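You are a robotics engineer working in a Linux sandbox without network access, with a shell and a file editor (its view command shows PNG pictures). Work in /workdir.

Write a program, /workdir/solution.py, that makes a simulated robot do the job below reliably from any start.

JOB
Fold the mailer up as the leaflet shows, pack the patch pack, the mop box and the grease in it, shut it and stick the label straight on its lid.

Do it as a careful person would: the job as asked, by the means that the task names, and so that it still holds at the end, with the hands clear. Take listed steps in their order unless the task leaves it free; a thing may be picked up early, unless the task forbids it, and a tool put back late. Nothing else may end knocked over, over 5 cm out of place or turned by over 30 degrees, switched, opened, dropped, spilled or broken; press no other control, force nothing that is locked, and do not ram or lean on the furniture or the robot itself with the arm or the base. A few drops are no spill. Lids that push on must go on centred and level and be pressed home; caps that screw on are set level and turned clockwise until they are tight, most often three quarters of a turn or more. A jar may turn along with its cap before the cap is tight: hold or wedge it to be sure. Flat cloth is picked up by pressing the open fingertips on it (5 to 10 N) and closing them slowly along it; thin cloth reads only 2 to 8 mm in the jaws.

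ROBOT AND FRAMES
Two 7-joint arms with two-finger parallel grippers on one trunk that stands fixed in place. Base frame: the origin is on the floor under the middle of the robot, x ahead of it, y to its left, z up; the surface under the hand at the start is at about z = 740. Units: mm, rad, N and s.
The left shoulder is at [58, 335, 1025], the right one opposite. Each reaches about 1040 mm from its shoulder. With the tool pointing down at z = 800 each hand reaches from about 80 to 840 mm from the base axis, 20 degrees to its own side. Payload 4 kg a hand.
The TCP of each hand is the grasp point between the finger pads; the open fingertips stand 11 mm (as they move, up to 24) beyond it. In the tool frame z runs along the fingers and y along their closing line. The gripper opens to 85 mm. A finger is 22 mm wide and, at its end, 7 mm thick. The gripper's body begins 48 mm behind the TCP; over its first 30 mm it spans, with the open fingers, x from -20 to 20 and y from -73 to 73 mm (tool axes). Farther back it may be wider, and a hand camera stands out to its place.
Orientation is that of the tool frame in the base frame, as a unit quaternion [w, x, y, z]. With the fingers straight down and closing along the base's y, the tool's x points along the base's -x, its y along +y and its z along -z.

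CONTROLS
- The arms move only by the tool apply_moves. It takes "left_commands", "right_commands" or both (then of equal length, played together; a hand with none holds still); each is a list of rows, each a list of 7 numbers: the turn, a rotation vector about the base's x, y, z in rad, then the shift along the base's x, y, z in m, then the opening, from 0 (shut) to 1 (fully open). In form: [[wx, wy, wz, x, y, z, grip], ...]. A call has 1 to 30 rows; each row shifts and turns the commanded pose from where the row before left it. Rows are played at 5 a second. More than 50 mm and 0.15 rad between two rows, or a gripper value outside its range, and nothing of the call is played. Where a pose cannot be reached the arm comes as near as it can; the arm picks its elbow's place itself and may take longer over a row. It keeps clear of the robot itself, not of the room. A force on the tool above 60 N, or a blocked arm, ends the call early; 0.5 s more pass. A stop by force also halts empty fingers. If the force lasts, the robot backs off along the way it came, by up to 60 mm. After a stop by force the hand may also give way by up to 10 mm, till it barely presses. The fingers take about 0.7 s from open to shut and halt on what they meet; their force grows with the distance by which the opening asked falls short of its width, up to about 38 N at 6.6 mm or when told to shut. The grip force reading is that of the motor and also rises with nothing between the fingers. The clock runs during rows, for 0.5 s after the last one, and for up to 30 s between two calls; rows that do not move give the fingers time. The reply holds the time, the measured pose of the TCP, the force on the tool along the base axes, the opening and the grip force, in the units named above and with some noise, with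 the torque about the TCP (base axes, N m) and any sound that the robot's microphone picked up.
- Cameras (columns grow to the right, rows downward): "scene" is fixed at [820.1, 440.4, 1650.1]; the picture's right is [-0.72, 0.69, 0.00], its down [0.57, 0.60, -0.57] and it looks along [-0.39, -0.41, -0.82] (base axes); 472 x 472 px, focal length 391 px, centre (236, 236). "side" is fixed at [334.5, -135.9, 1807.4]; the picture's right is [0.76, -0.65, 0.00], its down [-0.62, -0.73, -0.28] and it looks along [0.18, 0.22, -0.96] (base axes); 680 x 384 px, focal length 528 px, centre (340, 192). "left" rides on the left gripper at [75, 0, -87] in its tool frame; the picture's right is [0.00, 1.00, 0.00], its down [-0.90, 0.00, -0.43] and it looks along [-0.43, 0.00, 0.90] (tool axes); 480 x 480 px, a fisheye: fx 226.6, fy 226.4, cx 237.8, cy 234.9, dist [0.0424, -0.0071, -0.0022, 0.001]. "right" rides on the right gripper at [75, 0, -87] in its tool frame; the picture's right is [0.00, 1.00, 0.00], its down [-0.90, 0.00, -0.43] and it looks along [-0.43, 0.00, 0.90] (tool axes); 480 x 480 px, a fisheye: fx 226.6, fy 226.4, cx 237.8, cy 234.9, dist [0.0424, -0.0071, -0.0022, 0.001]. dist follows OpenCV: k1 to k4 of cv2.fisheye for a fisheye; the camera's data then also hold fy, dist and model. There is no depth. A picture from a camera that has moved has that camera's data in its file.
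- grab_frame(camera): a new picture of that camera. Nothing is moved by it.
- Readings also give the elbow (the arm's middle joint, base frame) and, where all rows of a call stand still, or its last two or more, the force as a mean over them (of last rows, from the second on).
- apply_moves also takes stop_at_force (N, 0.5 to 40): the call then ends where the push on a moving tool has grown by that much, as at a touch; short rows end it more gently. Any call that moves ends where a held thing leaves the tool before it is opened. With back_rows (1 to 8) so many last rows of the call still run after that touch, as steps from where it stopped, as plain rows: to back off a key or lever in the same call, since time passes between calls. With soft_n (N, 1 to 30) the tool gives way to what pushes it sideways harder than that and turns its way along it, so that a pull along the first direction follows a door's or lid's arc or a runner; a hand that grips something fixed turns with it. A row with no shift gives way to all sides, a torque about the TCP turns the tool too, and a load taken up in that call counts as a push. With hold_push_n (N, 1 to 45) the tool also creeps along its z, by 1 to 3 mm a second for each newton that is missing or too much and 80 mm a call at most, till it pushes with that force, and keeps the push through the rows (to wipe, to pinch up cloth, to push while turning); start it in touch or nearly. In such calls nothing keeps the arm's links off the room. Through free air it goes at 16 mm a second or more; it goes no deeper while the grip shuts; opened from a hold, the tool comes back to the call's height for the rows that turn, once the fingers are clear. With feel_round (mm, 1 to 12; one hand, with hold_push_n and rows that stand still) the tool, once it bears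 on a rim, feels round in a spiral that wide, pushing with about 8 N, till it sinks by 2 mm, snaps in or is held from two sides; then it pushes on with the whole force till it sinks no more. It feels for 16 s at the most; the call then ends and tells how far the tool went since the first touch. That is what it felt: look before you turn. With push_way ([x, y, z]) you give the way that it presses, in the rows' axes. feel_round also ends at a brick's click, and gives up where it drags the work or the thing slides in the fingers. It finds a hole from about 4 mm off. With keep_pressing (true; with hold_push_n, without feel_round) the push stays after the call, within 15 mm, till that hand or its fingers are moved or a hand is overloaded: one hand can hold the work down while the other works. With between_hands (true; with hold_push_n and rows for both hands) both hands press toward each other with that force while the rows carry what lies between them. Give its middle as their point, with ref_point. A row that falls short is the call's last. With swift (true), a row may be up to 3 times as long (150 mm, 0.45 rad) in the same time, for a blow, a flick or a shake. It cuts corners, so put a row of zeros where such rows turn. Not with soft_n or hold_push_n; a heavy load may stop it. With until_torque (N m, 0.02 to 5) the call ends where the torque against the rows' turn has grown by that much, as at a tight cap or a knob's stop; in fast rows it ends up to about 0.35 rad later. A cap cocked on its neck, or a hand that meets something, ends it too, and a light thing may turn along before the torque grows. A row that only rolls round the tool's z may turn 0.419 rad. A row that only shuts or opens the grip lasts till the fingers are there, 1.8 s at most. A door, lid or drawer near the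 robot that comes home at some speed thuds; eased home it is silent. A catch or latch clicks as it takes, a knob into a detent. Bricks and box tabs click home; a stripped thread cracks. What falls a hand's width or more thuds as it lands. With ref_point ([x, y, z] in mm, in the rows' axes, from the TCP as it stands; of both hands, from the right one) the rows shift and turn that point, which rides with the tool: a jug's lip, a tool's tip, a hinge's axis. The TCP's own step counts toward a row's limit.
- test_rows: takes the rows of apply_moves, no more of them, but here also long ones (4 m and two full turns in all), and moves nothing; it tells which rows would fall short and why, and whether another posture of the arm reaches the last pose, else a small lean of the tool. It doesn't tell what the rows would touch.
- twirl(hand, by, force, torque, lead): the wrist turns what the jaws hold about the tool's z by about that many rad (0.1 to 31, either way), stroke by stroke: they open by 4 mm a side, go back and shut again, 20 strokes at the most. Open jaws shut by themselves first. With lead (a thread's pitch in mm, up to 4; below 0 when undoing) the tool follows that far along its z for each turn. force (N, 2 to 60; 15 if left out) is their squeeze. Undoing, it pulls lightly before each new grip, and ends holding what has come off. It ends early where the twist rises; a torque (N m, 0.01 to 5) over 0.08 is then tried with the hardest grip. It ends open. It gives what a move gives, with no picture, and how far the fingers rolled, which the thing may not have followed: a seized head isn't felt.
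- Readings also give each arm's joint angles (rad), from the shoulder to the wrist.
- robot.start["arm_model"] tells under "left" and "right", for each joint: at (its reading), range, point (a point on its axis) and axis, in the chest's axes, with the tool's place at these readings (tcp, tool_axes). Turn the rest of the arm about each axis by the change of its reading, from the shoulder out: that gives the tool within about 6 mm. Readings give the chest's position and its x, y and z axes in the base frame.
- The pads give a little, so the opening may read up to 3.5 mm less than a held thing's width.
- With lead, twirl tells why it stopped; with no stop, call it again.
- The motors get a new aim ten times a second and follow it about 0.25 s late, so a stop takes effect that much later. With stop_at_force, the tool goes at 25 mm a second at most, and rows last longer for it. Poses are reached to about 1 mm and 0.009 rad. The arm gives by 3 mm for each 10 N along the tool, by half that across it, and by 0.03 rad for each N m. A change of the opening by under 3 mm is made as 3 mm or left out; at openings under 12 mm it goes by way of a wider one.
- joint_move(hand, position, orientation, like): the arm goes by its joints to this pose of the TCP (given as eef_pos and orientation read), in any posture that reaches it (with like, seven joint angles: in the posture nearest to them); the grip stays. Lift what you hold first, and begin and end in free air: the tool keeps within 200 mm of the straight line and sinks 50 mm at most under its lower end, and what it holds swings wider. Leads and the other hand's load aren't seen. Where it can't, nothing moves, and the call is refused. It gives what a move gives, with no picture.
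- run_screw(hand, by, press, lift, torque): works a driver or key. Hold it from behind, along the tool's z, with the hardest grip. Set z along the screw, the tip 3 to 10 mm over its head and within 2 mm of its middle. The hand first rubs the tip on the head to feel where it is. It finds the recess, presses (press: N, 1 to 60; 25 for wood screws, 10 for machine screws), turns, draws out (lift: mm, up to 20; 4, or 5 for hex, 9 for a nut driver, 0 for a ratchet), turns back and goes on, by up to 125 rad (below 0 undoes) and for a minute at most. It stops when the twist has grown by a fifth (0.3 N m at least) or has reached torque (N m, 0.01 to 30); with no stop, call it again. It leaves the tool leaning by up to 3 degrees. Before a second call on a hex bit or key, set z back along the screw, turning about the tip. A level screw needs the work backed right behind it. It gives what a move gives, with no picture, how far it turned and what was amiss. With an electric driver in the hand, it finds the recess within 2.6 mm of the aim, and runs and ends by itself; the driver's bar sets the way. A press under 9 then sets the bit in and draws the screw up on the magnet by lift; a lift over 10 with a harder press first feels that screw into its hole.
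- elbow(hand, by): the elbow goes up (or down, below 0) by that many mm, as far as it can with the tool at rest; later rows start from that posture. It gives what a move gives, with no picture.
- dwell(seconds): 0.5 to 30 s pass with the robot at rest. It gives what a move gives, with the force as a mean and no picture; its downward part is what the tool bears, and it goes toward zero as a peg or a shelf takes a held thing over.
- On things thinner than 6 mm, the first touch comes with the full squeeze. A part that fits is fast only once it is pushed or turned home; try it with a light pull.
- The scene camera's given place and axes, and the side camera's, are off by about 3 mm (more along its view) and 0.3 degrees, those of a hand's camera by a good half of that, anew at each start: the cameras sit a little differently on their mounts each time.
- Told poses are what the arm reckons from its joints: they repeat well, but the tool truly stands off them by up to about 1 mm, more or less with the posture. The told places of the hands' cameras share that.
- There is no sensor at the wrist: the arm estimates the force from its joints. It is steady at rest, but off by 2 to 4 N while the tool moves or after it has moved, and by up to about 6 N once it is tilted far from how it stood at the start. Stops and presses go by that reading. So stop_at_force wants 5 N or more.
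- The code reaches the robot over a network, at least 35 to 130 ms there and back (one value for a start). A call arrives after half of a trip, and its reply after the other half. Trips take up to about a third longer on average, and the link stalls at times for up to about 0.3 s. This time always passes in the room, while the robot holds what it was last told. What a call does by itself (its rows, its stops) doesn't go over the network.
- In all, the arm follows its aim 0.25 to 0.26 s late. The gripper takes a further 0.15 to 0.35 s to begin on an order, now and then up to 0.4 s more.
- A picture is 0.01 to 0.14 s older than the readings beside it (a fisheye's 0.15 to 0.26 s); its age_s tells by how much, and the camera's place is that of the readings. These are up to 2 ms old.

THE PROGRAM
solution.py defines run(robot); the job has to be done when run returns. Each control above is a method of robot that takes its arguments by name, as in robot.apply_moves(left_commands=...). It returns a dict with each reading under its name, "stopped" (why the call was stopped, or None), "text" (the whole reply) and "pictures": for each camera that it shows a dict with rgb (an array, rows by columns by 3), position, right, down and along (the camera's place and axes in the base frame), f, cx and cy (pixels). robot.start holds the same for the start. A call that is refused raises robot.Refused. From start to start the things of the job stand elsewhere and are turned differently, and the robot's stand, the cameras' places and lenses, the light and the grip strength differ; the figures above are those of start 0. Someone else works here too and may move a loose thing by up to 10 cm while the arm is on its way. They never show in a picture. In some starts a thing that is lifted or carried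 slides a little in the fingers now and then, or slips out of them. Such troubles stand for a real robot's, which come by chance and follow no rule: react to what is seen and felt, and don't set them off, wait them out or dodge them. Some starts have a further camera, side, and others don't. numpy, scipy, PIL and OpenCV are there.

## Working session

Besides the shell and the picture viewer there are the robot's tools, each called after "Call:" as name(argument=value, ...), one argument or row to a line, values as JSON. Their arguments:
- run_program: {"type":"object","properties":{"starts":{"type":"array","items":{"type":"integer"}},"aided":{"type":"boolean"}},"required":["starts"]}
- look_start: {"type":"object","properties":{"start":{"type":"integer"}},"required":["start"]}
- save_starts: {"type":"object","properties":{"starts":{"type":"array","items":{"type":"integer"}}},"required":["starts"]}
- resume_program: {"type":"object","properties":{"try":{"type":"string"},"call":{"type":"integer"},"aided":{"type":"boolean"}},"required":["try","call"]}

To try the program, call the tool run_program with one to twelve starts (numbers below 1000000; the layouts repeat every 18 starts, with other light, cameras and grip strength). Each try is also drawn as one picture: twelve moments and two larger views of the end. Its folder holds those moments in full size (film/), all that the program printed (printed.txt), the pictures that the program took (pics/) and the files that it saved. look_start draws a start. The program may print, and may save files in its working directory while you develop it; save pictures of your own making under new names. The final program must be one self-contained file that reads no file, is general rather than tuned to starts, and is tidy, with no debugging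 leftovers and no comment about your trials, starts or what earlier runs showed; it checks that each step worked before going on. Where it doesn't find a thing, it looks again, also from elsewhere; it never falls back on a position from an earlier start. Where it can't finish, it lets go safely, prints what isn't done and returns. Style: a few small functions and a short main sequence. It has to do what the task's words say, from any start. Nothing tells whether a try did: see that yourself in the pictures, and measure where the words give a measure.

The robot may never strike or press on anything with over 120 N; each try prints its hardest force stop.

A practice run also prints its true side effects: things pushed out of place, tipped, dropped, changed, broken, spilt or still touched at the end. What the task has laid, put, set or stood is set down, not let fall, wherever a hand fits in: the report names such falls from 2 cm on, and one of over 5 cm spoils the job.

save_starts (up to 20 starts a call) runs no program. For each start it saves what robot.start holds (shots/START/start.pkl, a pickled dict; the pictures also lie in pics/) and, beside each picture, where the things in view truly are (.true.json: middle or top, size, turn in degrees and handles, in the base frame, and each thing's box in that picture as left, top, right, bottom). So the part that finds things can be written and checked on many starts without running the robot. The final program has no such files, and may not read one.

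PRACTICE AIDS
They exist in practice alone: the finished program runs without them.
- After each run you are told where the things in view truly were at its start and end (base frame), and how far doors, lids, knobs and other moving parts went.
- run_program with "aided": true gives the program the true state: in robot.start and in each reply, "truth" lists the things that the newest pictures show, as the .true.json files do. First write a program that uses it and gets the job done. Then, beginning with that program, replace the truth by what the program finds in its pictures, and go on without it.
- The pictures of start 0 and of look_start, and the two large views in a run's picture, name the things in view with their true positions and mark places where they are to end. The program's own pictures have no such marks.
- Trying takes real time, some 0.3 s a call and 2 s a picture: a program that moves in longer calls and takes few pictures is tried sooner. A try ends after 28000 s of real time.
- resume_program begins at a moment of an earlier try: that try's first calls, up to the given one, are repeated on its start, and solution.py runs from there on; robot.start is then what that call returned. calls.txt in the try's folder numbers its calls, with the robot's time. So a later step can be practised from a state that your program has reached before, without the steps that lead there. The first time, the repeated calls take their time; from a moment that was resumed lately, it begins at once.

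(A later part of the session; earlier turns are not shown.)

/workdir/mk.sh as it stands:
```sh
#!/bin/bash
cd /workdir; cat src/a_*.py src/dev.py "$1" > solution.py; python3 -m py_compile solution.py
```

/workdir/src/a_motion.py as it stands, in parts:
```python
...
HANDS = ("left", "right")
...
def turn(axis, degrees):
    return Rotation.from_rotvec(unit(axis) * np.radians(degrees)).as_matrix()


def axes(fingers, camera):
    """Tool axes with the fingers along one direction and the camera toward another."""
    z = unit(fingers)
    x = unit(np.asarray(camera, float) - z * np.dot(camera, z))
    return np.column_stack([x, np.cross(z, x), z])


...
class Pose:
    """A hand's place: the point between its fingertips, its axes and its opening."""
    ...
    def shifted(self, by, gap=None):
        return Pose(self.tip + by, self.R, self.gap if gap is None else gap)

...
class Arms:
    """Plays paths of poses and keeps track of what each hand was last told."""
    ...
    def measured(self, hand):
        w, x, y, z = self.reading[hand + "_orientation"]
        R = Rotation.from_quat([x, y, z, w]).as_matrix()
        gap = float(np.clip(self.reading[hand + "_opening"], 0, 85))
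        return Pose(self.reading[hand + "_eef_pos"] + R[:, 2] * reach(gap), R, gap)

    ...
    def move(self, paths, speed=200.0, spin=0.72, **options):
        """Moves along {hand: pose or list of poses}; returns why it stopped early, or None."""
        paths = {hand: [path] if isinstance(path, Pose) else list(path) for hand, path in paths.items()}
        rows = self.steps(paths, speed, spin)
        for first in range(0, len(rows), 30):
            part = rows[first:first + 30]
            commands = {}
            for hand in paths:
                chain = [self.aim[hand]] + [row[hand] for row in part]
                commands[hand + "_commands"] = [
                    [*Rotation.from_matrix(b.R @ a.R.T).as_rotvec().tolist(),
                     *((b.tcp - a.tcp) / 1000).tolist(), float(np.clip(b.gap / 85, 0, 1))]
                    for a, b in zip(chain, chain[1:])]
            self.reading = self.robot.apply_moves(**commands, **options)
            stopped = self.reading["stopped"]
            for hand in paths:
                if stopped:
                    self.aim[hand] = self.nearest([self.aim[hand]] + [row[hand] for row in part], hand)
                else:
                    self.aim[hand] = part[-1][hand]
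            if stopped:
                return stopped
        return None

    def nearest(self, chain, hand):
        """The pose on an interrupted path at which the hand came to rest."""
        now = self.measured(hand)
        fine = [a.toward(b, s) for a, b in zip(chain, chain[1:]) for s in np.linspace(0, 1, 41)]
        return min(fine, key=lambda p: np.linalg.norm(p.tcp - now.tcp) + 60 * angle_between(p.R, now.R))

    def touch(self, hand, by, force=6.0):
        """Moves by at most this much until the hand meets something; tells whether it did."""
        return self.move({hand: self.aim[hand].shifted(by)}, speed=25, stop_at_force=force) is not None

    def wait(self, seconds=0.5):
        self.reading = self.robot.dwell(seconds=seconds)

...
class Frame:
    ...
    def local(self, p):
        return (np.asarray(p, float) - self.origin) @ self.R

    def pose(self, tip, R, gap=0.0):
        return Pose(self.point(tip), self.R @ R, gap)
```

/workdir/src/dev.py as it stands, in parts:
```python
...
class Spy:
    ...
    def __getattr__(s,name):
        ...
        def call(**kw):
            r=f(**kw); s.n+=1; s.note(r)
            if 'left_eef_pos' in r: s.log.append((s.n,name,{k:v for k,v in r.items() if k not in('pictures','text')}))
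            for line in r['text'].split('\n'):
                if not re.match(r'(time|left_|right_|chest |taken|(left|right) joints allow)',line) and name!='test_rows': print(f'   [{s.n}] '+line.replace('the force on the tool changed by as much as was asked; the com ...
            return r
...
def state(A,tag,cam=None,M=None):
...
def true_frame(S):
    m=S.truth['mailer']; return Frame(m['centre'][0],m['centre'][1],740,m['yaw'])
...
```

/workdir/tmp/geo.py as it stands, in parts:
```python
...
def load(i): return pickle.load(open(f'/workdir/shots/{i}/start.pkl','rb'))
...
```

```bash
cd /workdir; cat tmp/o.py; python3 -c "
import cv2
for f in ['o0','o1']: print(cv2.imread(f'tmp/{f}.png').shape)"
```

```text
import sys; sys.path.insert(0,'tmp')
from geo import *
ims=[]
for i in range(18):
    d=load(i)
    im=ortho(d['pictures']['scene'],200,1200,-700,700,740,0.4)
    for x in range(200,1200,100): cv2.line(im,(0,int((1200-x)*.4)),(10,int((1200-x)*.4)),(255,0,0)); 
    for y in range(-700,700,100): cv2.line(im,(int((700-y)*.4),0),(int((700-y)*.4),10),(255,0,0) if y else (0,255,0)); 
    cv2.putText(im,str(i),(20,40),0,1,(255,255,0),2)
    ims.append(im[...,::-1])
    print(i,d['chest position'],d['left_eef_pos'],d['right_eef_pos'],list(d['pictures']),d['pictures']['scene']['position'],d['pictures']['scene']['f'],d['pictures']['scene']['rgb'].shape)
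for k in range(2):
    cv2.imwrite(f'tmp/o{k}.png',np.vstack([np.hstack(ims[k*9+r*3:k*9+r*3+3]) for r in range(3)]))
(1200, 1680, 3)
(1200, 1680, 3)
```

View /workdir/tmp/o0.png

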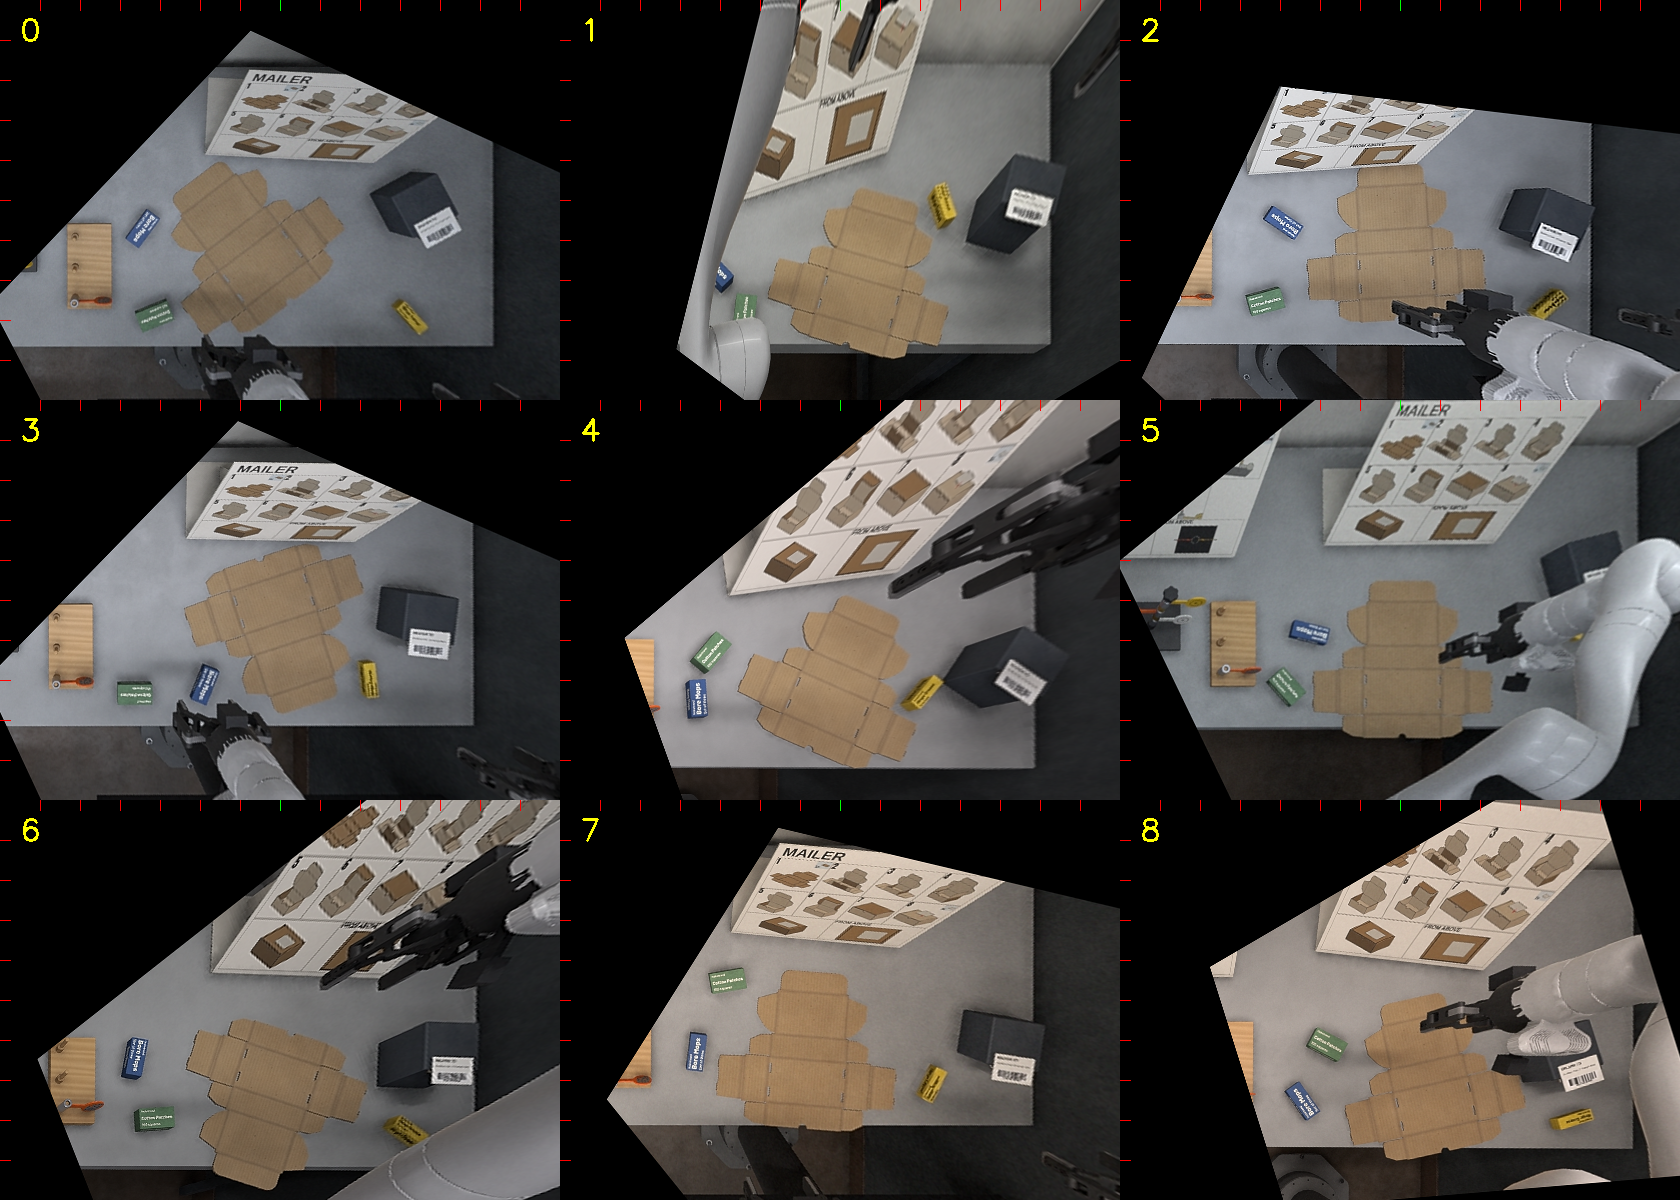

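View /workdir/tmp/o1.png

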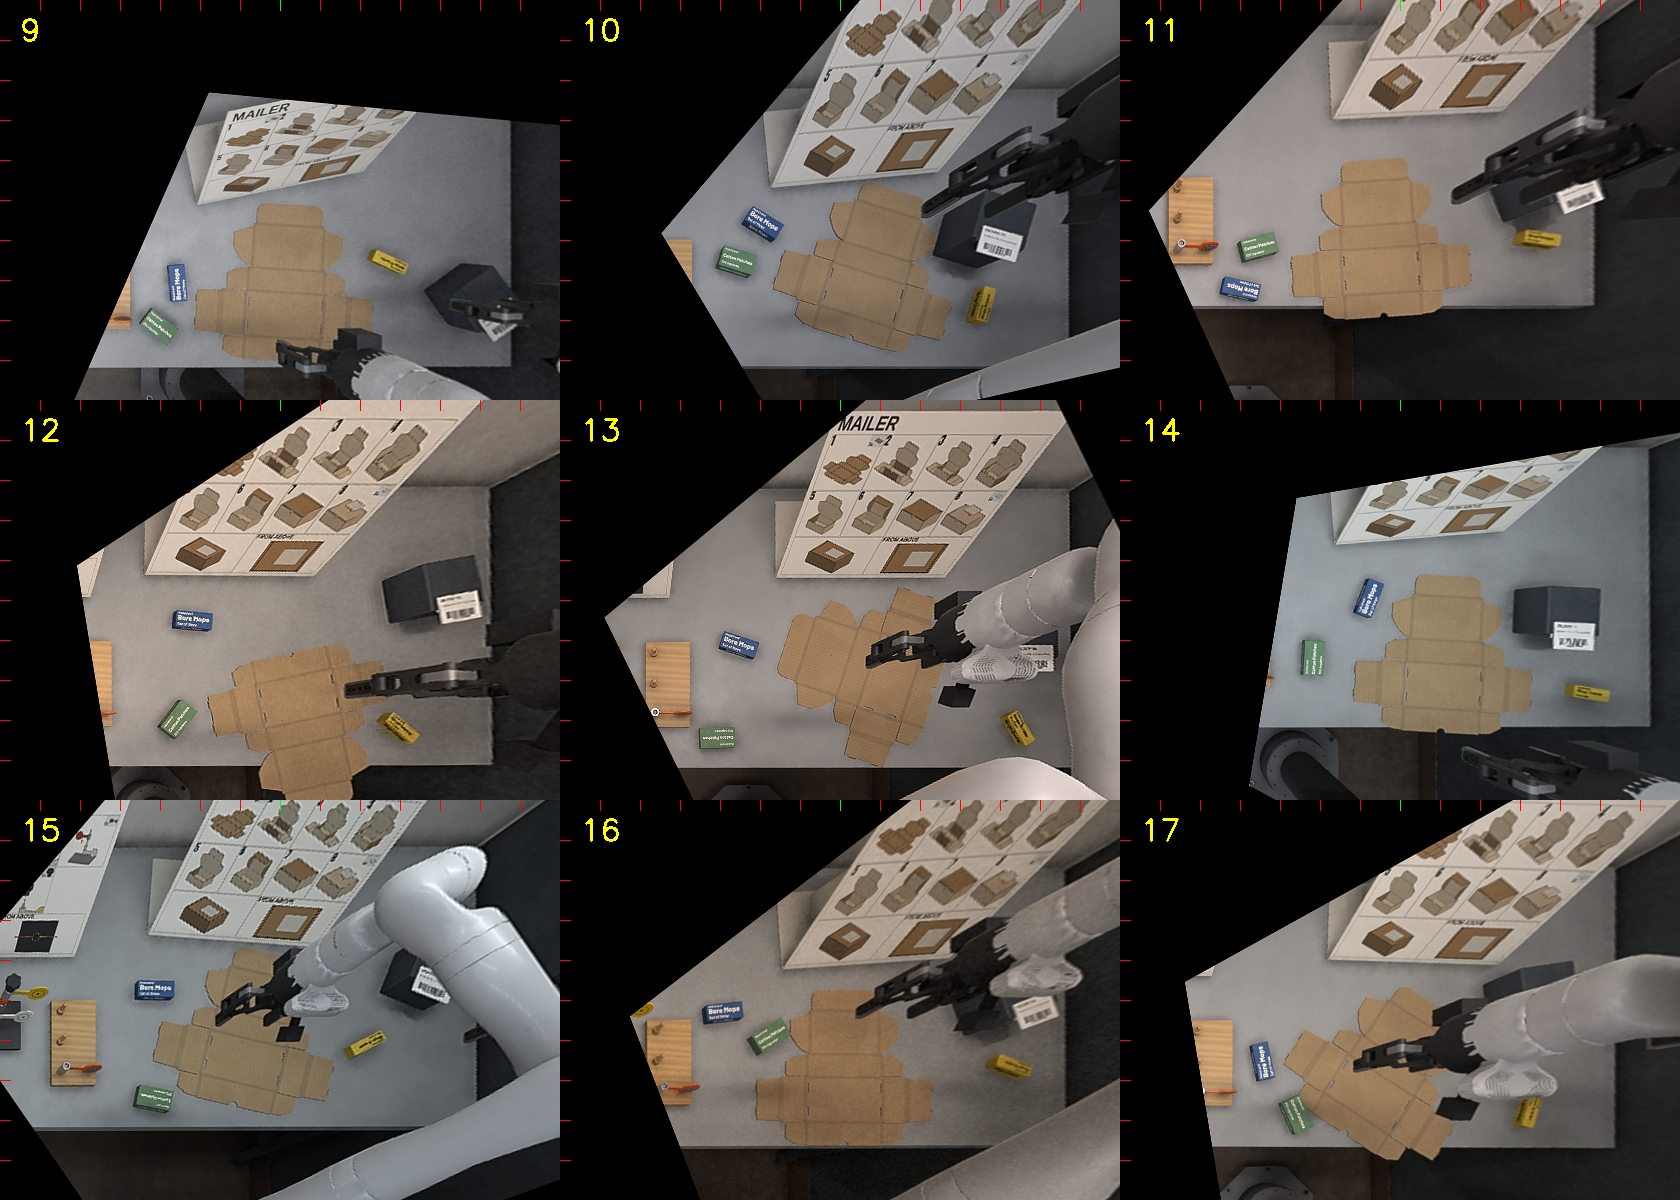

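```bash
cd /workdir; sed -i "s/taken|(left|right) joints allow)/taken|(left|right) joints allow|stops so far)/" src/dev.py
cat > tmp/e1.py <<'E'
def run(robot):
    S=Spy(robot); A=Arms(S); M=true_frame(S)
    D=axes(-Z,-Y)
    A.move({'right':M.pose([0,275+19,160],D,30),'left':M.pose([0,-35,160],D,60)})
    A.move({'right':M.pose([0,275+19,10],D,30),'left':M.pose([0,-35,12],D,60)})
    A.touch('right',-20*Z); A.touch('left',-20*Z)
    z0=M.local(A.measured('right').tip)[2]
    A.move({'left':A.aim['left'].shifted(-8*Z)})
    state(A,'start','right',M)
    def P(a,r):
        a=np.radians(a); return M.pose([0,56.5+r*np.cos(a)+11,z0-.5+r*np.sin(a)],D,30)
    A.move({'right':[P(0,226),P(0,208)]},speed=40); state(A,'push',None,M)
    for a in (5,10,20,40,60):
        A.move({'right':[P(b,208) for b in (a-3,a)]},speed=60); state(A,f'a{a}',None,M)
    A.move({'right':[P(b,205) for b in (50,40,30,20)]+[P(20,240)]},speed=150); state(A,'rel',None,M)
    RL=turn(Y,-30)@axes(-Z,X)
    A.move({'left':[M.pose([0,-35,60],D,60),M.pose([-200,0,60],RL,60),M.pose([-195,0,12],RL,60)]})
    A.touch('left',-20*Z); A.move({'left':A.aim['left'].shifted(-8*Z)}); state(A,'hold2','left',M)
    A.move({'right':[P(12,240),P(12,200)]},speed=150)
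    def to(a,b): A.move({'right':[P(c,200) for c in np.arange(a,b+np.sign(b-a),5*np.sign(b-a))]},speed=200)
    to(15,90); state(A,'90',None,M); to(90,35); state(A,'rel',None,M); last=35
    for top,back in ((120,50),(150,65),(165,70),(175,75)):
        to(last,top); state(A,f'{top}',None,M); to(top,back); state(A,'rel',None,M); last=back
    to(last,175); A.wait(10); to(175,75); state(A,'held',None,M); A.wait(30); state(A,'later','right',M)
E
./mk.sh tmp/e1.py; python3 - <<'E'
import sys; sys.path.insert(0,'/workdir/src')
from a_motion import *
print(turn(Y,-30)@axes(-Z,X))
E
```

```text
[[ 0.8660254  0.         0.5      ]
 [ 0.        -1.         0.       ]
 [ 0.5        0.        -0.8660254]]
```

Call:
run_program(
  starts=[5],
  aided=true,
)

```text
start 5: the program ran to its end; ended at 120 s after 33 calls; force stops 0; side effects: none; picture: runs/016_start5/film.png
truly, at the start (base frame, mm): mailer middle [472.0, 7.0, 741.0], turned -90.0 degrees; patch pack middle [482.0, 299.0, 749.0], turned -138.0 degrees; mailer inside top [476.0, 7.0, 743.0], turned -90.0 degrees; mop box middle [617.0, 242.0, 748.0], turned 76.0 degrees; grease middle [625.0, -383.0, 750.0], turned -116.0 degrees; label middle [710.0, -419.0, 816.0], turned -76.0 degrees; mailer right inner wall middle [470.0, -184.0, 741.0], turned to 0.0 degrees (shut 90.0, open 0.0); mailer right wall top middle [471.0, -152.0, 741.0], turned to 0.0 degrees (shut 90.0, open 0.0); mailer left outer wall middle [473.0, 135.0, 741.0], turned to -0.0 degrees (shut 90.0, open 0.0); mailer left front ear middle [388.0, 128.0, 741.0], turned to -0.0 degrees (shut 90.0, open 0.0); mailer left wall top middle [473.0, 167.0, 741.0], turned to 0.0 degrees (shut 90.0, open 0.0); label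 feeder middle [761.0, -406.0, 777.0], turned -76.0 degrees; mailer left inner wall middle [473.0, 199.0, 741.0], turned to 0.0 degrees (shut 90.0, open 0.0); mailer right back ear middle [555.0, -113.0, 741.0], turned to 0.0 degrees (shut 90.0, open 0.0); mailer left back ear middle [557.0, 127.0, 741.0], turned to 0.0 degrees (shut 90.0, open 0.0); mailer right outer wall middle [471.0, -120.0, 741.0], turned to -0.0 degrees (shut 90.0, open 0.0)
truly, at the end (base frame, mm): mailer middle [472.0, 7.0, 741.0], turned -90.0 degrees; patch pack middle [482.0, 299.0, 749.0], turned -138.0 degrees; mailer inside top [476.0, 7.0, 743.0], turned -90.0 degrees; mop box middle [617.0, 242.0, 748.0], turned 76.0 degrees; grease middle [625.0, -383.0, 750.0], turned -116.0 degrees; label middle [710.0, -419.0, 816.0], turned -76.0 degrees; mailer left inner wall middle [473.0, 199.0, 741.0], turned to 0.0 degrees (shut 90.0, open 0.0); mailer left wall top middle [473.0, 167.0, 741.0], turned to 0.0 degrees (shut 90.0, open 0.0); mailer left outer wall middle [473.0, 135.0, 741.0], turned to -0.0 degrees (shut 90.0, open 0.0); mailer left front ear middle [388.0, 128.0, 741.0], turned to -0.0 degrees (shut 90.0, open 0.0); mailer left back ear middle [557.0, 127.0, 741.0], turned to 0.0 degrees (shut 90.0, open 0.0); mailer left lid wing middle [643.0, 114.0, 741.0], turned to 0.0 degrees (shut 90.0, open 0.0); pitted paddle middle [515.0, 425.0, 778.0], turned -90.0 degrees; wooden peg block middle [590.0, 430.0, 765.0], turned -90.0 degrees; mailer front wall middle [386.0, 8.0, 741.0], turned to -0.0 degrees (shut 90.0, open 0.0); mailer back wall middle [557.0, 7.0, 741.0], turned to -0.0 degrees (shut 90.0, open 0.0)
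truly, parts that move: mailer right inner wall turns from 90 (shut) to 0 (open) degrees: 0 at the start, 0 to 0 on the way, 0 at the end; mailer right wall top turns from 90 (shut) to 0 (open) degrees: 0 at the start, 0 to 0 on the way, 0 at the end; mailer left outer wall turns from 90 (shut) to 0 (open) degrees: -0 at the start, -0 to -0 on the way, -0 at the end; mailer left front ear turns from 90 (shut) to 0 (open) degrees: -0 at the start, -0 to -0 on the way, -0 at the end; mailer left wall top turns from 90 (shut) to 0 (open) degrees: 0 at the start, 0 to 0 on the way, 0 at the end; mailer left inner wall turns from 90 (shut) to 0 (open) degrees: 0 at the start, 0 to 0 on the way, 0 at the end; mailer right back ear turns from 90 (shut) to 0 (open) degrees: 0 at the start, 0 to 0 on the way, 0 at the end; mailer left back ear turns from 90 (shut) to 0 (open) degrees: 0 at the start, 0 to 0 on the way, 0 at the end
6,27.1) f(-0,-0,-0) g60 |r (77.5,217.4,65.5) d(77.5,-54.9,20.0) f(0,1,0) g30
[10] a20: M(472,7,741) -90 t0 |  |l (-18.0,-33.4,11.1) d(-18.0,1.6,27.1) f(0,-0,-0) g60 |r (78.0,207.6,100.1) d(78.0,-55.3,19.6) f(0,-0,1) g30
[11] a40: M(472,7,741) -90 t0 |  |l (-18.0,-33.5,11.1) d(-18.0,1.5,27.1) f(-0,-0,-0) g60 |r (77.7,171.8,162.2) d(77.7,-55.0,19.1) f(1,1,0) g30
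[12] a60: M(472,7,741) -90 t0 |  |l (-18.0,-33.4,11.0) d(-18.0,1.6,27.0) f(-0,-0,-0) g60 |r (78.4,116.1,209.1) d(78.4,-55.4,19.6) f(1,1,0) g30
[13] rel: M(472,7,741) -90 t0 |  |l (-17.9,-33.4,11.1) d(-17.9,1.6,27.1) f(-0,-0,-0) g60 |r (78.3,237.5,111.2) d(78.3,-55.5,19.7) f(-1,0,1) g30
[17] hold2: M(472,7,741) -90 t0 |  |l (-212.5,0.6,11.1) d(-17.5,0.6,27.1) f(-0,-2,-1) g60 |r (77.9,237.6,111.2) d(77.9,-55.4,19.7) f(1,1,-0) g30
[19] 90: M(472,7,741) -90 t0 |  |l (-212.5,0.7,11.3) d(-17.5,0.7,27.3) f(-0,-2,-0) g60 |r (77.7,12.0,229.4) d(77.7,-55.5,20.0) f(0,1,2) g30
[20] rel: M(472,7,741) -90 t0 |  |l (-212.6,0.8,11.4) d(-17.6,0.8,27.4) f(-0,-2,-1) g60 |r (78.1,176.2,143.0) d(78.1,-55.1,18.9) f(1,0,2) g30
[21] 120: M(472,7,741) -90 t0 |  |l (-212.6,0.7,11.4) d(-17.6,0.7,27.4) f(-0,-2,-1) g60 |r (78.2,-87.9,202.4) d(78.2,-55.4,19.8) f(2,1,1) g30
[22] rel: M(472,7,741) -90 t0 |  |l (-212.6,0.9,11.4) d(-17.6,0.9,27.4) f(-0,-2,-1) g60 |r (77.5,140.3,181.3) d(77.5,-55.7,18.7) f(-1,1,0) g30
[23] 150: M(472,7,741) -90 t0 |  |l (-212.6,0.7,11.4) d(-17.6,0.7,27.4) f(-0,-2,-1) g60 |r (78.0,-161.6,128.7) d(78.0,-55.9,19.3) f(0,1,2) g30
[24] rel: M(472,7,741) -90 t0 |  |l (-212.6,0.8,11.4) d(-17.6,0.8,27.4) f(-0,-2,-1) g60 |r (77.8,95.9,210.2) d(77.8,-56.1,19.5) f(-0,-0,1) g30
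[25] 165: M(472,7,741) -90 t0 |  |l (-212.6,0.7,11.4) d(-17.6,0.7,27.4) f(0,-2,-0) g60 |r (77.8,-181.6,80.9) d(77.8,-55.9,19.7) f(-0,1,2) g30
[26] rel: M(472,7,741) -90 t0 |  |l (-212.6,0.9,11.4) d(-17.6,0.9,27.4) f(0,-2,-0) g60 |r (77.5,79.5,217.1) d(77.5,-56.4,19.8) f(1,0,0) g30
[27] 175: M(472,7,741) -90 t0 |  |l (-212.6,0.8,11.4) d(-17.6,0.8,27.4) f(0,-2,-0) g60 |r (78.3,-187.1,46.3) d(78.3,-55.4,19.5) f(-0,-1,1) g30
[28] rel: M(472,7,741) -90 t0 |  |l (-212.6,0.9,11.4) d(-17.6,0.9,27.4) f(-0,-2,-0) g60 |r (77.6,63.5,221.9) d(77.6,-55.7,19.3) f(-1,0,-0) g30
[31] held: M(472,7,741) -90 t0 |  |l (-212.7,0.9,11.4) d(-17.7,0.9,27.4) f(0,-2,-0) g60 |r (78.3,63.8,222.3) d(78.3,-55.4,19.7) f(-0,1,1) g30
[33] later: M(472,7,741) -90 t0 |  |l (-212.6,0.8,11.4) d(-17.6,0.8,27.4) f(0,-2,-0) g60 |r (78.1,63.6,222.0) d(78.1,-55.7,19.4) f(0,0,2) g30
```

```bash
cd /workdir; head -12 runs/016_start5/printed.txt | cut -c1-400; head -8 runs/016_start5/calls.txt | cut -c1-300
```

```text
   [1] right hand out of reach, approached as far as the arm can: row 9 (row 9: joint 4 at its end (1 is at the shoulder); short by 21.0 mm and 0.0 rad)
[6] start: M(472,7,741) -90 t0 |  |l (-18.2,-33.5,10.9) d(-18.2,1.5,26.9) f(-0,-0,-0) g60 |r (77.9,239.2,9.8) d(77.9,-54.8,19.8) f(-1,0,1) g30
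[7] push: M(472,7,741) -90 t0 |  |l (-17.9,-33.5,11.1) d(-17.9,1.5,27.1) f(-0,-1,-0) g60 |r (78.3,221.2,29.2) d(78.3,-54.3,19.8) f(1,1,1) g30
[8] a5: M(472,7,741) -90 t0 |  |l (-18.0,-33.4,11.1) d(-18.0,1.6,27.1) f(-0,-0,-0) g60 |r (77.8,219.3,47.2) d(77.8,-55.4,19.7) f(1,-0,1) g30
[9] a10: M(472,7,741) -90 t0 |  |l (-18.0,-33.4,11.1) d(-18.0,1.6,27.1) f(-0,-0,-0) g60 |r (77.5,217.4,65.5) d(77.5,-54.9,20.0) f(0,1,0) g30
[10] a20: M(472,7,741) -90 t0 |  |l (-18.0,-33.4,11.1) d(-18.0,1.6,27.1) f(0,-0,-0) g60 |r (78.0,207.6,100.1) d(78.0,-55.3,19.6) f(0,-0,1) g30
[11] a40: M(472,7,741) -90 t0 |  |l (-18.0,-33.5,11.1) d(-18.0,1.5,27.1) f(-0,-0,-0) g60 |r (77.7,171.8,162.2) d(77.7,-55.0,19.1) f(1,1,0) g30
[12] a60: M(472,7,741) -90 t0 |  |l (-18.0,-33.4,11.0) d(-18.0,1.6,27.0) f(-0,-0,-0) g60 |r (78.4,116.1,209.1) d(78.4,-55.4,19.6) f(1,1,0) g30
[13] rel: M(472,7,741) -90 t0 |  |l (-17.9,-33.4,11.1) d(-17.9,1.6,27.1) f(-0,-0,-0) g60 |r (78.3,237.5,111.2) d(78.3,-55.5,19.7) f(-1,0,1) g30
[17] hold2: M(472,7,741) -90 t0 |  |l (-212.5,0.6,11.1) d(-17.5,0.6,27.1) f(-0,-2,-1) g60 |r (77.9,237.6,111.2) d(77.9,-55.4,19.7) f(1,1,-0) g30
[19] 90: M(472,7,741) -90 t0 |  |l (-212.5,0.7,11.3) d(-17.5,0.7,27.3) f(-0,-2,-0) g60 |r (77.7,12.0,229.4) d(77.7,-55.5,20.0) f(0,1,2) g30
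[20] rel: M(472,7,741) -90 t0 |  |l (-212.6,0.8,11.4) d(-17.6,0.8,27.4) f(-0,-2,-1) g60 |r (78.1,176.2,143.0) d(78.1,-55.1,18.9) f(1,0,2) g30
1 2.8 s apply_moves
2 4.5 s apply_moves
3 5.9 s apply_moves
4 7.2 s apply_moves
5 8.0 s apply_moves
6 8.0 s grab_frame
7 9.8 s apply_moves
8 10.8 s apply_moves
```

```bash
cd /workdir; python3 - <<'E'
import sys; sys.path.insert(0,'tmp')
from geo import *
np.set_printoptions(precision=2,suppress=True,linewidth=200)
d=load(5); m=d['arm_model']
print(m.keys())
for h in ('left','right'):
    print(h,{k:v for k,v in m[h].items() if k!='joints'})
    for j in m[h]['joints']: print(j)
for i in range(18):
    d=load(i); print(i,d['chest position'],np.array(d['chest axes'])[0],d['left_eef_pos'],d['right_eef_pos'],np.array(d['left_joint angles']),np.array(d['right_joint angles']), d['arm_model']['left']['joints'][1]['point'])
E
```

```text
dict_keys(['left', 'right'])
left {'at': [0.24452, 0.355, -0.39846, 1.38649, 0.13666, 1.4275, 2.50088], 'range': [[-3.05433, 3.05433], [-2.19911, 2.19911], [-3.05433, 3.05433], [0.03491, 2.53073], [-3.05433, 3.05433], [-2.04204, 2.04204], [-3.05433, 3.05433]], 'point': [[60.0, 330.0, -128.4], [61.3, 335.2, 0.0], [133.8, 323.7, 197.3], [201.1, 300.9, 395.4], [362.8, 172.5, 366.4], [446.8, 109.7, 351.3], [446.7, 109.6, 183.8]], 'axis': [[0.0, 0.0, -1.0], [0.242, 0.9703, 0.0], [0.3372, -0.0841, 0.9377], [0.5761, 0.8062, -0.1349], [0.7938, -0.5912, -0.143], [0.5973, 0.802, -0.0001], [-0.0002, 0.0, -1.0]], 'slides': [False, False, False, False, False, False, False], 'tcp': [446.7, 109.6, 41.8], 'tool_axes': [[-1.0, -0.0006, 0.0002], [-0.0006, 1.0, 0.0], [-0.0002, 0.0, -1.0]]}Traceback (most recent call last):
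  File "<stdin>", line 8, in <module>
KeyError: 'joints'
```

```bash
cd /workdir; python3 - <<'E'
import sys; sys.path.insert(0,'tmp')
from geo import *
np.set_printoptions(precision=2,suppress=True,linewidth=200)
d=load(5); m=d['arm_model']
print(m['right'])
for i in range(18):
    d=load(i); print(i,d['chest position'],np.array(d['chest axes'])[0],d['left_eef_pos'],d['right_eef_pos'],np.array(d['left_joint angles']),np.array(d['right_joint angles']), d['arm_model']['left']['point'][0])
E
```

```text
{'at': [-0.63914, 0.68539, -1.16658, 1.42977, 0.62849, 1.43187, 2.6166], 'range': [[-3.05433, 3.05433], [-2.19911, 2.19911], [-3.05433, 3.05433], [0.03491, 2.53073], [-3.05433, 3.05433], [-2.04204, 2.04204], [-3.05433, 3.05433]], 'point': [[60.0, -330.0, -128.4], [56.8, -334.3, 0.0], [159.9, -418.9, 162.9], [264.6, -493.6, 329.5], [440.9, -385.1, 304.5], [531.6, -332.2, 289.9], [531.6, -332.0, 122.5]], 'axis': [[0.0, 0.0, 1.0], [0.5964, 0.8027, 0.0], [-0.508, 0.3775, -0.7742], [-0.3368, 0.7402, 0.5819], [-0.8563, -0.4978, 0.1376], [-0.5027, 0.8645, -0.0004], [-0.001, -0.0001, 1.0]], 'slides': [False, False, False, False, False, False, False], 'tcp': [531.8, -332.0, -19.6], 'tool_axes': [[-1.0, -0.0016, -0.001], [-0.0016, 1.0, 0.0001], [0.001, 0.0001, -1.0]]}
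0 [0.2, 0.0, 1024.9] [1. 0. 0.] [495.7, 222.0, 1030.4] [438.2, -136.2, 1075.1] [-0.34  0.51 -0.95  1.45  0.42  1.39  2.52] [-0.    0.35 -0.68  1.42  0.22  1.45  2.47] [60.0, 330.0, -128.4]
1 [0.0, -0.1, 1024.9] [1. 0. 0.] [507.0, 195.1, 1012.7] [531.2, -272.3, 981.4] [-0.21  0.53 -0.83  1.44  0.39  1.35  2.51] [-0.45  0.64 -0.99  1.47  0.55  1.32  2.56] [60.0, 330.0, -128.4]
2 [0.1, -0.1, 1024.7] [1. 0. 0.] [516.7, 168.7, 1028.4] [510.6, -185.9, 1050.1] [-0.03  0.5  -0.61  1.34  0.28  1.38  2.57] [-0.16  0.51 -0.8   1.32  0.36  1.45  2.53] [60.0, 330.0, -128.4]
3 [0.1, 0.0, 1024.9] [1. 0. 0.] [562.4, 277.3, 976.5] [514.5, -174.5, 1039.3] [-0.48  0.81 -1.18  1.36  0.74  1.45  2.47] [-0.13  0.53 -0.78  1.32  0.37  1.43  2.51] [60.0, 330.0, -128.4]
4 [-0.0, 0.2, 1024.8] [1. 0. 0.] [466.9, 278.1, 1052.0] [505.1, -201.4, 1008.3] [-0.64  0.48 -1.19  1.52  0.45  1.44  2.57] [-0.28  0.56 -0.93  1.46  0.45  1.35  2.47] [60.0, 330.0, -128.4]
5 [0.2, 0.1, 1024.8] [1. 0. 0.] [446.6, 109.9, 1066.7] [531.9, -331.8, 1005.2] [ 0.24  0.35 -0.4   1.39  0.14  1.43  2.5 ] [-0.64  0.69 -1.17  1.43  0.63  1.43  2.62] [60.0, 330.0, -128.4]
6 [-0.0, 0.1, 1024.9] [1. 0. 0.] [472.5, 268.0, 1056.3] [434.8, -149.1, 1050.0] [-0.53  0.43 -1.02  1.49  0.37  1.43  2.64] [-0.05  0.34 -0.7   1.52  0.23  1.36  2.48] [60.0, 330.0, -128.4]
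7 [0.1, -0.2, 1024.8] [1. 0. 0.] [465.6, 280.9, 1042.2] [506.7, -196.6, 1043.4] [-0.67  0.51 -1.23  1.55  0.48  1.42  2.55] [-0.21  0.51 -0.83  1.36  0.37  1.43  2.54] [60.0, 330.0, -128.4]
8 [0.0, 0.1, 1024.8] [1. 0. 0.] [574.6, 80.5, 991.8] [527.9, -407.6, 1030.0] [ 0.24  0.72 -0.46  1.05  0.3   1.43  2.5 ] [ 0.53  0.63  1.26  1.42 -0.6   1.51 -2.44] [60.0, 330.0, -128.4]
9 [0.1, 0.1, 1024.8] [1. 0. 0.] [439.9, 134.1, 1075.9] [489.8, -235.0, 990.4] [ 0.11  0.33 -0.52  1.42  0.16  1.44  2.52] [-0.42  0.56 -1.01  1.57  0.48  1.28  2.48] [60.0, 330.0, -128.4]
10 [0.0, -0.1, 1024.8] [1. 0. 0.] [448.0, 105.2, 1040.4] [466.9, -277.7, 1056.8] [ 0.23  0.38 -0.43  1.44  0.16  1.35  2.47] [-0.69  0.6  -1.41  1.51  0.59  1.53  2.43] [60.0, 330.0, -128.4]
11 [0.0, 0.0, 1024.8] [1. 0. 0.] [490.8, 231.0, 1056.3] [504.4, -202.1, 1006.0] [-0.04  0.35 -0.37  1.42  0.13  1.39  2.8 ] [-0.25  0.54 -0.86  1.46  0.41  1.33  2.5 ] [60.0, 330.0, -128.4]
12 [0.1, -0.2, 1024.7] [1. 0. 0.] [421.0, 185.8, 1084.7] [503.2, -206.4, 1028.2] [-0.03  0.22 -0.52  1.51  0.11  1.44  2.65] [-0.28  0.53 -0.91  1.42  0.41  1.39  2.51] [60.0, 330.0, -128.4]
13 [-0.1, 0.0, 1024.8] [1. 0. 0.] [452.1, 83.7, 1049.4] [558.6, -364.5, 1010.3] [ 0.32  0.4  -0.37  1.37  0.14  1.4   2.46] [ 0.44  0.58  0.9   1.36 -0.45  1.41 -2.7 ] [60.0, 330.0, -128.4]
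14 [-0.2, 0.1, 1024.8] [1. 0. 0.] [450.4, 93.2, 1070.4] [500.4, -376.5, 1013.5] [ 0.29  0.38 -0.38  1.34  0.14  1.45  2.48] [ 0.5   0.44  0.92  1.56 -0.36  1.32 -2.68] [60.0, 330.0, -128.4]
15 [-0.1, -0.1, 1024.8] [1. 0. 0.] [483.9, 335.6, 1050.7] [443.4, -122.2, 1066.2] [ 0.77  0.44  1.19  1.54 -0.41  1.44 -2.7 ] [ 0.04  0.38 -0.68  1.41  0.24  1.43  2.43] [60.0, 330.0, -128.4]
16 [0.1, -0.0, 1024.9] [1. 0. 0.] [508.1, 190.7, 998.5] [515.2, -266.6, 1022.4] [-0.09  0.49 -0.61  1.46  0.29  1.28  2.59] [-0.47  0.58 -1.03  1.44  0.49  1.4   2.57] [60.0, 330.0, -128.4]
17 [-0.1, -0.1, 1024.9] [1. 0. 0.] [474.1, 266.2, 1003.6] [508.8, -192.6, 1019.0] [-0.34  0.39 -0.69  1.62  0.26  1.23  2.74] [-0.24  0.55 -0.9   1.41  0.43  1.38  2.48] [60.0, 330.0, -128.4]
```

```bash
cd /workdir; python3 - <<'E'
import re
s=open('src/a_motion.py').read()
s=s.replace('''            stopped = self.reading["stopped"]
            for hand in paths:
                if stopped:
                    self.aim[hand] = self.nearest([self.aim[hand]] + [row[hand] for row in part], hand)
                else:
                    self.aim[hand] = part[-1][hand]
''','''            text = self.reading["text"]
            stopped = self.reading["stopped"] or ("out of reach" if "out of reach" in text else None)
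            for hand in paths:
                if stopped:
                    self.aim[hand] = self.nearest([self.aim[hand]] + [row[hand] for row in part], hand)
                else:
                    self.aim[hand] = part[-1][hand]
            if stopped and "row's line" not in text:
                for hand in HANDS:
                    now = self.measured(hand)
                    self.aim[hand] = Pose(now.tip, now.R, self.aim[hand].gap)
''')
open('src/a_motion.py','w').write(s)
E
sed -i "s/275+19,160\]/275+19,100]/" tmp/e1.py; ./mk.sh tmp/e1.py
```

```text
(no output)
```

Call:
run_program(
  starts=[9],
  aided=true,
)

```text
start 9: the program ran to its end; ended at 88 s after 33 calls; force stops 0; side effects: none; picture: runs/017_start9/film.png
truly, at the start (base frame, mm): mailer middle [416.0, -9.0, 741.0], turned -94.0 degrees; patch pack middle [390.0, 305.0, 749.0], turned -128.0 degrees; mailer inside top [420.0, -9.0, 743.0], turned -94.0 degrees; mop box middle [498.0, 259.0, 748.0], turned 5.0 degrees; grease middle [549.0, -260.0, 750.0], turned 65.0 degrees; label middle [421.0, -470.0, 816.0], turned -54.0 degrees; mailer right inner wall middle [404.0, -200.0, 741.0], turned to 0.0 degrees (shut 90.0, open 0.0); mailer right back ear middle [492.0, -134.0, 741.0], turned to 0.0 degrees (shut 90.0, open 0.0); mailer right wall top middle [406.0, -168.0, 741.0], turned to 0.0 degrees (shut 90.0, open 0.0); mailer right outer wall middle [408.0, -136.0, 741.0], turned to -0.0 degrees (shut 90.0, open 0.0); mailer right lid wing middle [579.0, -128.0, 741.0], turned to 0.0 degrees (shut 90.0, open 0.0); label feeder middle [464.0, -439.0, 777.0], turned -54.0 degrees; mailer right front ear middle [324.0, -123.0, 741.0], turned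 to -0.0 degrees (shut 90.0, open 0.0); mailer back wall middle [501.0, -14.0, 741.0], turned to -0.0 degrees (shut 90.0, open 0.0); mailer left wall top middle [426.0, 151.0, 741.0], turned to 0.0 degrees (shut 90.0, open 0.0); mailer left outer wall middle [424.0, 118.0, 741.0], turned to -0.0 degrees (shut 90.0, open 0.0)
truly, at the end (base frame, mm): mailer middle [411.0, -9.0, 742.0], turned -94.0 degrees; patch pack middle [390.0, 305.0, 749.0], turned -128.0 degrees; mailer inside top [415.0, -10.0, 743.0], turned -94.0 degrees; mop box middle [498.0, 259.0, 748.0], turned 5.0 degrees; grease middle [549.0, -260.0, 750.0], turned 65.0 degrees; label middle [421.0, -470.0, 816.0], turned -54.0 degrees; mailer front wall middle [326.0, -3.0, 742.0], turned to 0.3 degrees (shut 90.0, open 0.0); mailer back wall middle [496.0, -16.0, 742.0], turned to -0.0 degrees (shut 90.0, open 0.0); mailer left outer wall middle [420.0, 118.0, 742.0], turned to 0.3 degrees (shut 90.0, open 0.0); mailer left front ear middle [336.0, 116.0, 742.0], turned to 0.2 degrees (shut 90.0, open 0.0); mailer right outer wall middle [402.0, -136.0, 742.0], turned to 0.1 degrees (shut 90.0, open 0.0); mailer right front ear middle [318.0, -123.0, 742.0], turned to 0.2 degrees (shut 90.0, open 0.0); mailer left wall top middle [422.0, 150.0, 742.0], turned to -0.0 degrees (shut 90.0, open 0.0); mailer left back ear middle [504.0, 104.0, 742.0], turned to 0.2 degrees (shut 90.0, open 0.0); mailer right wall top middle [399.0, -169.0, 742.0], turned to -0.0 degrees (shut 90.0, open 0.0); mailer right back ear middle [486.0, -135.0, 742.0], turned to 0.1 degrees (shut 90.0, open 0.0)
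truly, parts that move: mailer right inner wall turns from 90 (shut) to 0 (open) degrees: 0 at the start, 0 to 0 on the way, 0 at the end; mailer right back ear turns from 90 (shut) to 0 (open) degrees: 0 at the start, 0 to 0.1 on the way, 0.1 at the end; mailer right wall top turns from 90 (shut) to 0 (open) degrees: 0 at the start, 0 to 0 on the way, -0 at the end; mailer right outer wall turns from 90 (shut) to 0 (open) degrees: -0 at the start, -0 to 0.1 on the way, 0.1 at the end; mailer right lid wing turns from 90 (shut) to 0 (open) degrees: 0 at the start, 0 to 0 on the way, -0 at the end; mailer right front ear turns from 90 (shut) to 0 (open) degrees: -0 at the start, -0 to 0.2 on the way, 0.2 at the end; mailer back wall turns from 90 (shut) to 0 (open) degrees: -0 at the start, -0 to 9.6 on the way, -0 at the end; mailer left wall top turns from 90 (shut) to 0 (open) degrees: 0 at the start, 0 to 0 on the way, -0 at the end
[22] right hand out of reach, approached as far as the arm can: row 1 (row 1: the arm would meet the other arm; short by 32.0 mm and 0.0 rad)
[22] rel: M(411,-9,742) -94 t0 |  |l (-5.1,-34.5,31.9) d(0.0,0.0,0.0) f(0,1,0) g60 |r (0.3,97.8,197.0) d(0.0,0.0,0.0) f(-0,2,1) g30
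   [23] right hand out of reach, approached as far as the arm can: row 10 (row 10: the arm would meet the other arm; short by 13.0 mm and 0.0 rad)
[23] 150: M(411,-9,742) -94 t0 |  |l (-5.1,-34.5,31.8) d(0.0,0.0,0.0) f(1,1,1) g60 |r (0.4,97.8,197.4) d(0.0,0.0,0.0) f(0,2,1) g30
   [24] right hand out of reach, approached as far as the arm can: row 1 (row 1: the arm would meet the other arm; short by 36.0 mm and 0.0 rad)
[24] rel: M(411,-9,742) -94 t0 |  |l (-5.1,-34.5,31.9) d(0.0,0.0,0.0) f(1,1,1) g60 |r (-0.2,96.5,196.1) d(0.0,0.0,0.0) f(0,1,-0) g30
   [25] right hand out of reach, approached as far as the arm can: row 6 (row 6: the arm would meet the other arm; short by 13.0 mm and 0.0 rad)
[25] 165: M(411,-9,742) -94 t0 |  |l (-5.1,-34.6,31.8) d(0.0,0.0,0.0) f(0,-1,0) g60 |r (0.4,97.6,197.6) d(0.0,0.0,0.0) f(1,1,1) g30
   [26] right hand out of reach, approached as far as the arm can: row 1 (row 1: the arm would meet the other arm; short by 37.0 mm and 0.0 rad)
[26] rel: M(411,-9,742) -94 t0 |  |l (-5.1,-34.5,31.9) d(0.0,0.0,0.0) f(0,-1,1) g60 |r (0.2,96.6,196.2) d(0.0,0.0,0.0) f(1,-1,2) g30
   [27] right hand out of reach, approached as far as the arm can: row 5 (row 5: the arm would meet the other arm; short by 12.0 mm and 0.0 rad)
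[27] 175: M(411,-9,742) -94 t0 |  |l (-5.1,-34.6,31.8) d(0.0,0.0,0.0) f(0,-1,0) g60 |r (0.6,97.2,196.5) d(0.0,0.0,0.0) f(0,1,0) g30
   [28] right hand out of reach, approached as far as the arm can: row 1 (row 1: the arm would meet the other arm; short by 36.0 mm and 0.0 rad)
[28] rel: M(411,-9,742) -94 t0 |  |l (-5.1,-34.5,31.8) d(0.0,0.0,0.0) f(0,-1,1) g60 |r (0.6,97.3,197.0) d(0.0,0.0,0.0) f(0,1,0) g30
   [29] right hand out of reach, approached as far as the arm can: row 3 (row 3: the arm would meet the other arm; short by 12.0 mm and 0.0 rad)
   [31] right hand out of reach, approached as far as the arm can: row 1 (row 1: the arm would meet the other arm; short by 36.0 mm and 0.0 rad)
[31] held: M(411,-9,742) -94 t0 |  |l (-5.1,-34.4,31.8) d(0.0,0.0,0.0) f(0,-0,0) g60 |r (-0.3,97.1,196.9) d(0.0,0.0,0.0) f(-0,1,1) g30
[33] later: M(411,-9,742) -94 t0 |  |l (-5.1,-34.4,31.8) d(0.0,0.0,0.0) f(0,-0,0) g60 |r (-0.3,97.1,196.9) d(0.0,0.0,0.0) f(-0,1,1) g30
```

```bash
cd /workdir; head -18 runs/017_start9/printed.txt | cut -c1-220
```

```text
   [3] stopped in row 4 (right hand): touch
   [4] stopped in row 4 (left hand): touch
[6] start: M(416,-9,741) -94 t0 |  |l (0.2,-34.3,2.7) d(0.2,0.7,7.7) f(-0,-2,16) g61 |r (0.3,293.5,-0.2) d(0.3,-0.5,0.2) f(1,0,1) g30
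[7] push: M(411,-9,741) -94 t0 | lid=1 |l (0.9,-36.4,2.6) d(0.9,-1.4,7.6) f(-1,-6,16) g62 |r (2.9,281.7,2.1) d(2.9,6.2,2.9) f(1,11,0) g30
[8] a5: M(411,-9,741) -94 t0 | B=3 lid=3 |l (0.9,-36.6,2.6) d(0.9,-1.6,7.6) f(-1,-6,16) g62 |r (3.5,280.5,19.5) d(3.5,5.8,2.2) f(3,10,0) g30
[9] a10: M(411,-9,741) -94 t0 | B=5 lid=7 tuck=1 |l (0.9,-36.6,2.6) d(0.9,-1.6,7.6) f(-1,-6,16) g62 |r (3.4,277.9,37.4) d(3.4,5.6,2.1) f(2,8,1) g30
[10] a20: M(411,-9,741) -94 t0 | B=10 lid=12 tuck=4 |l (0.9,-36.6,2.6) d(0.9,-1.6,7.6) f(-1,-6,16) g62 |r (3.3,268.0,73.2) d(3.3,5.0,2.9) f(1,9,1) g30
[11] a40: M(411,-9,741) -94 t0 | lid=6 |l (0.9,-36.5,2.6) d(0.9,-1.5,7.6) f(-1,-6,16) g62 |r (0.8,226.3,132.7) d(0.8,-0.6,-0.2) f(1,1,0) g30
[12] a60: M(411,-9,741) -94 t0 |  |l (0.9,-36.5,2.6) d(0.9,-1.5,7.6) f(-1,-6,16) g62 |r (1.4,171.2,179.4) d(1.4,-0.3,0.1) f(1,1,1) g30
[13] rel: M(411,-9,741) -94 t0 | lid=6 |l (0.9,-36.4,2.6) d(0.9,-1.4,7.6) f(-1,-6,16) g62 |r (0.9,292.6,81.3) d(0.9,-0.4,0.0) f(1,0,1) g30
   [14] stopped in row 3 (left hand): the held thing left the tool; the commanded pose is now the measured one
[17] hold2: M(411,-9,742) -94 t0 | lid=6 |l (-5.0,-34.8,31.7) d(0.2,-0.6,0.0) f(0,1,1) g60 |r (1.2,292.8,81.1) d(-0.1,-0.0,-0.2) f(1,2,1) g30
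   [19] right hand out of reach, approached as far as the arm can: row 15 (row 15: the arm would meet the other arm; short by 14.0 mm and 0.0 rad)
[19] 90: M(411,-9,742) -94 t0 |  |l (-5.1,-34.5,31.8) d(0.0,0.0,0.0) f(0,1,1) g60 |r (-0.2,99.5,196.8) d(0.0,0.0,0.0) f(-0,2,0) g30
   [20] right hand out of reach, approached as far as the arm can: row 1 (row 1: the arm would meet the other arm; short by 32.0 mm and 0.0 rad)
[20] rel: M(411,-9,742) -94 t0 |  |l (-5.1,-34.5,31.8) d(0.0,0.0,0.0) f(0,1,1) g60 |r (-0.6,98.4,196.5) d(0.0,0.0,0.0) f(1,1,0) g30
   [21] right hand out of reach, approached as far as the arm can: row 14 (row 14: the arm would meet the other arm; short by 14.0 mm and 0.0 rad)
[21] 120: M(411,-9,742) -94 t0 |  |l (-5.1,-34.6,31.8) d(0.0,0.0,0.0) f(0,0,0) g60 |r (0.4,99.1,197.1) d(0.0,0.0,0.0) f(1,1,1) g30
```

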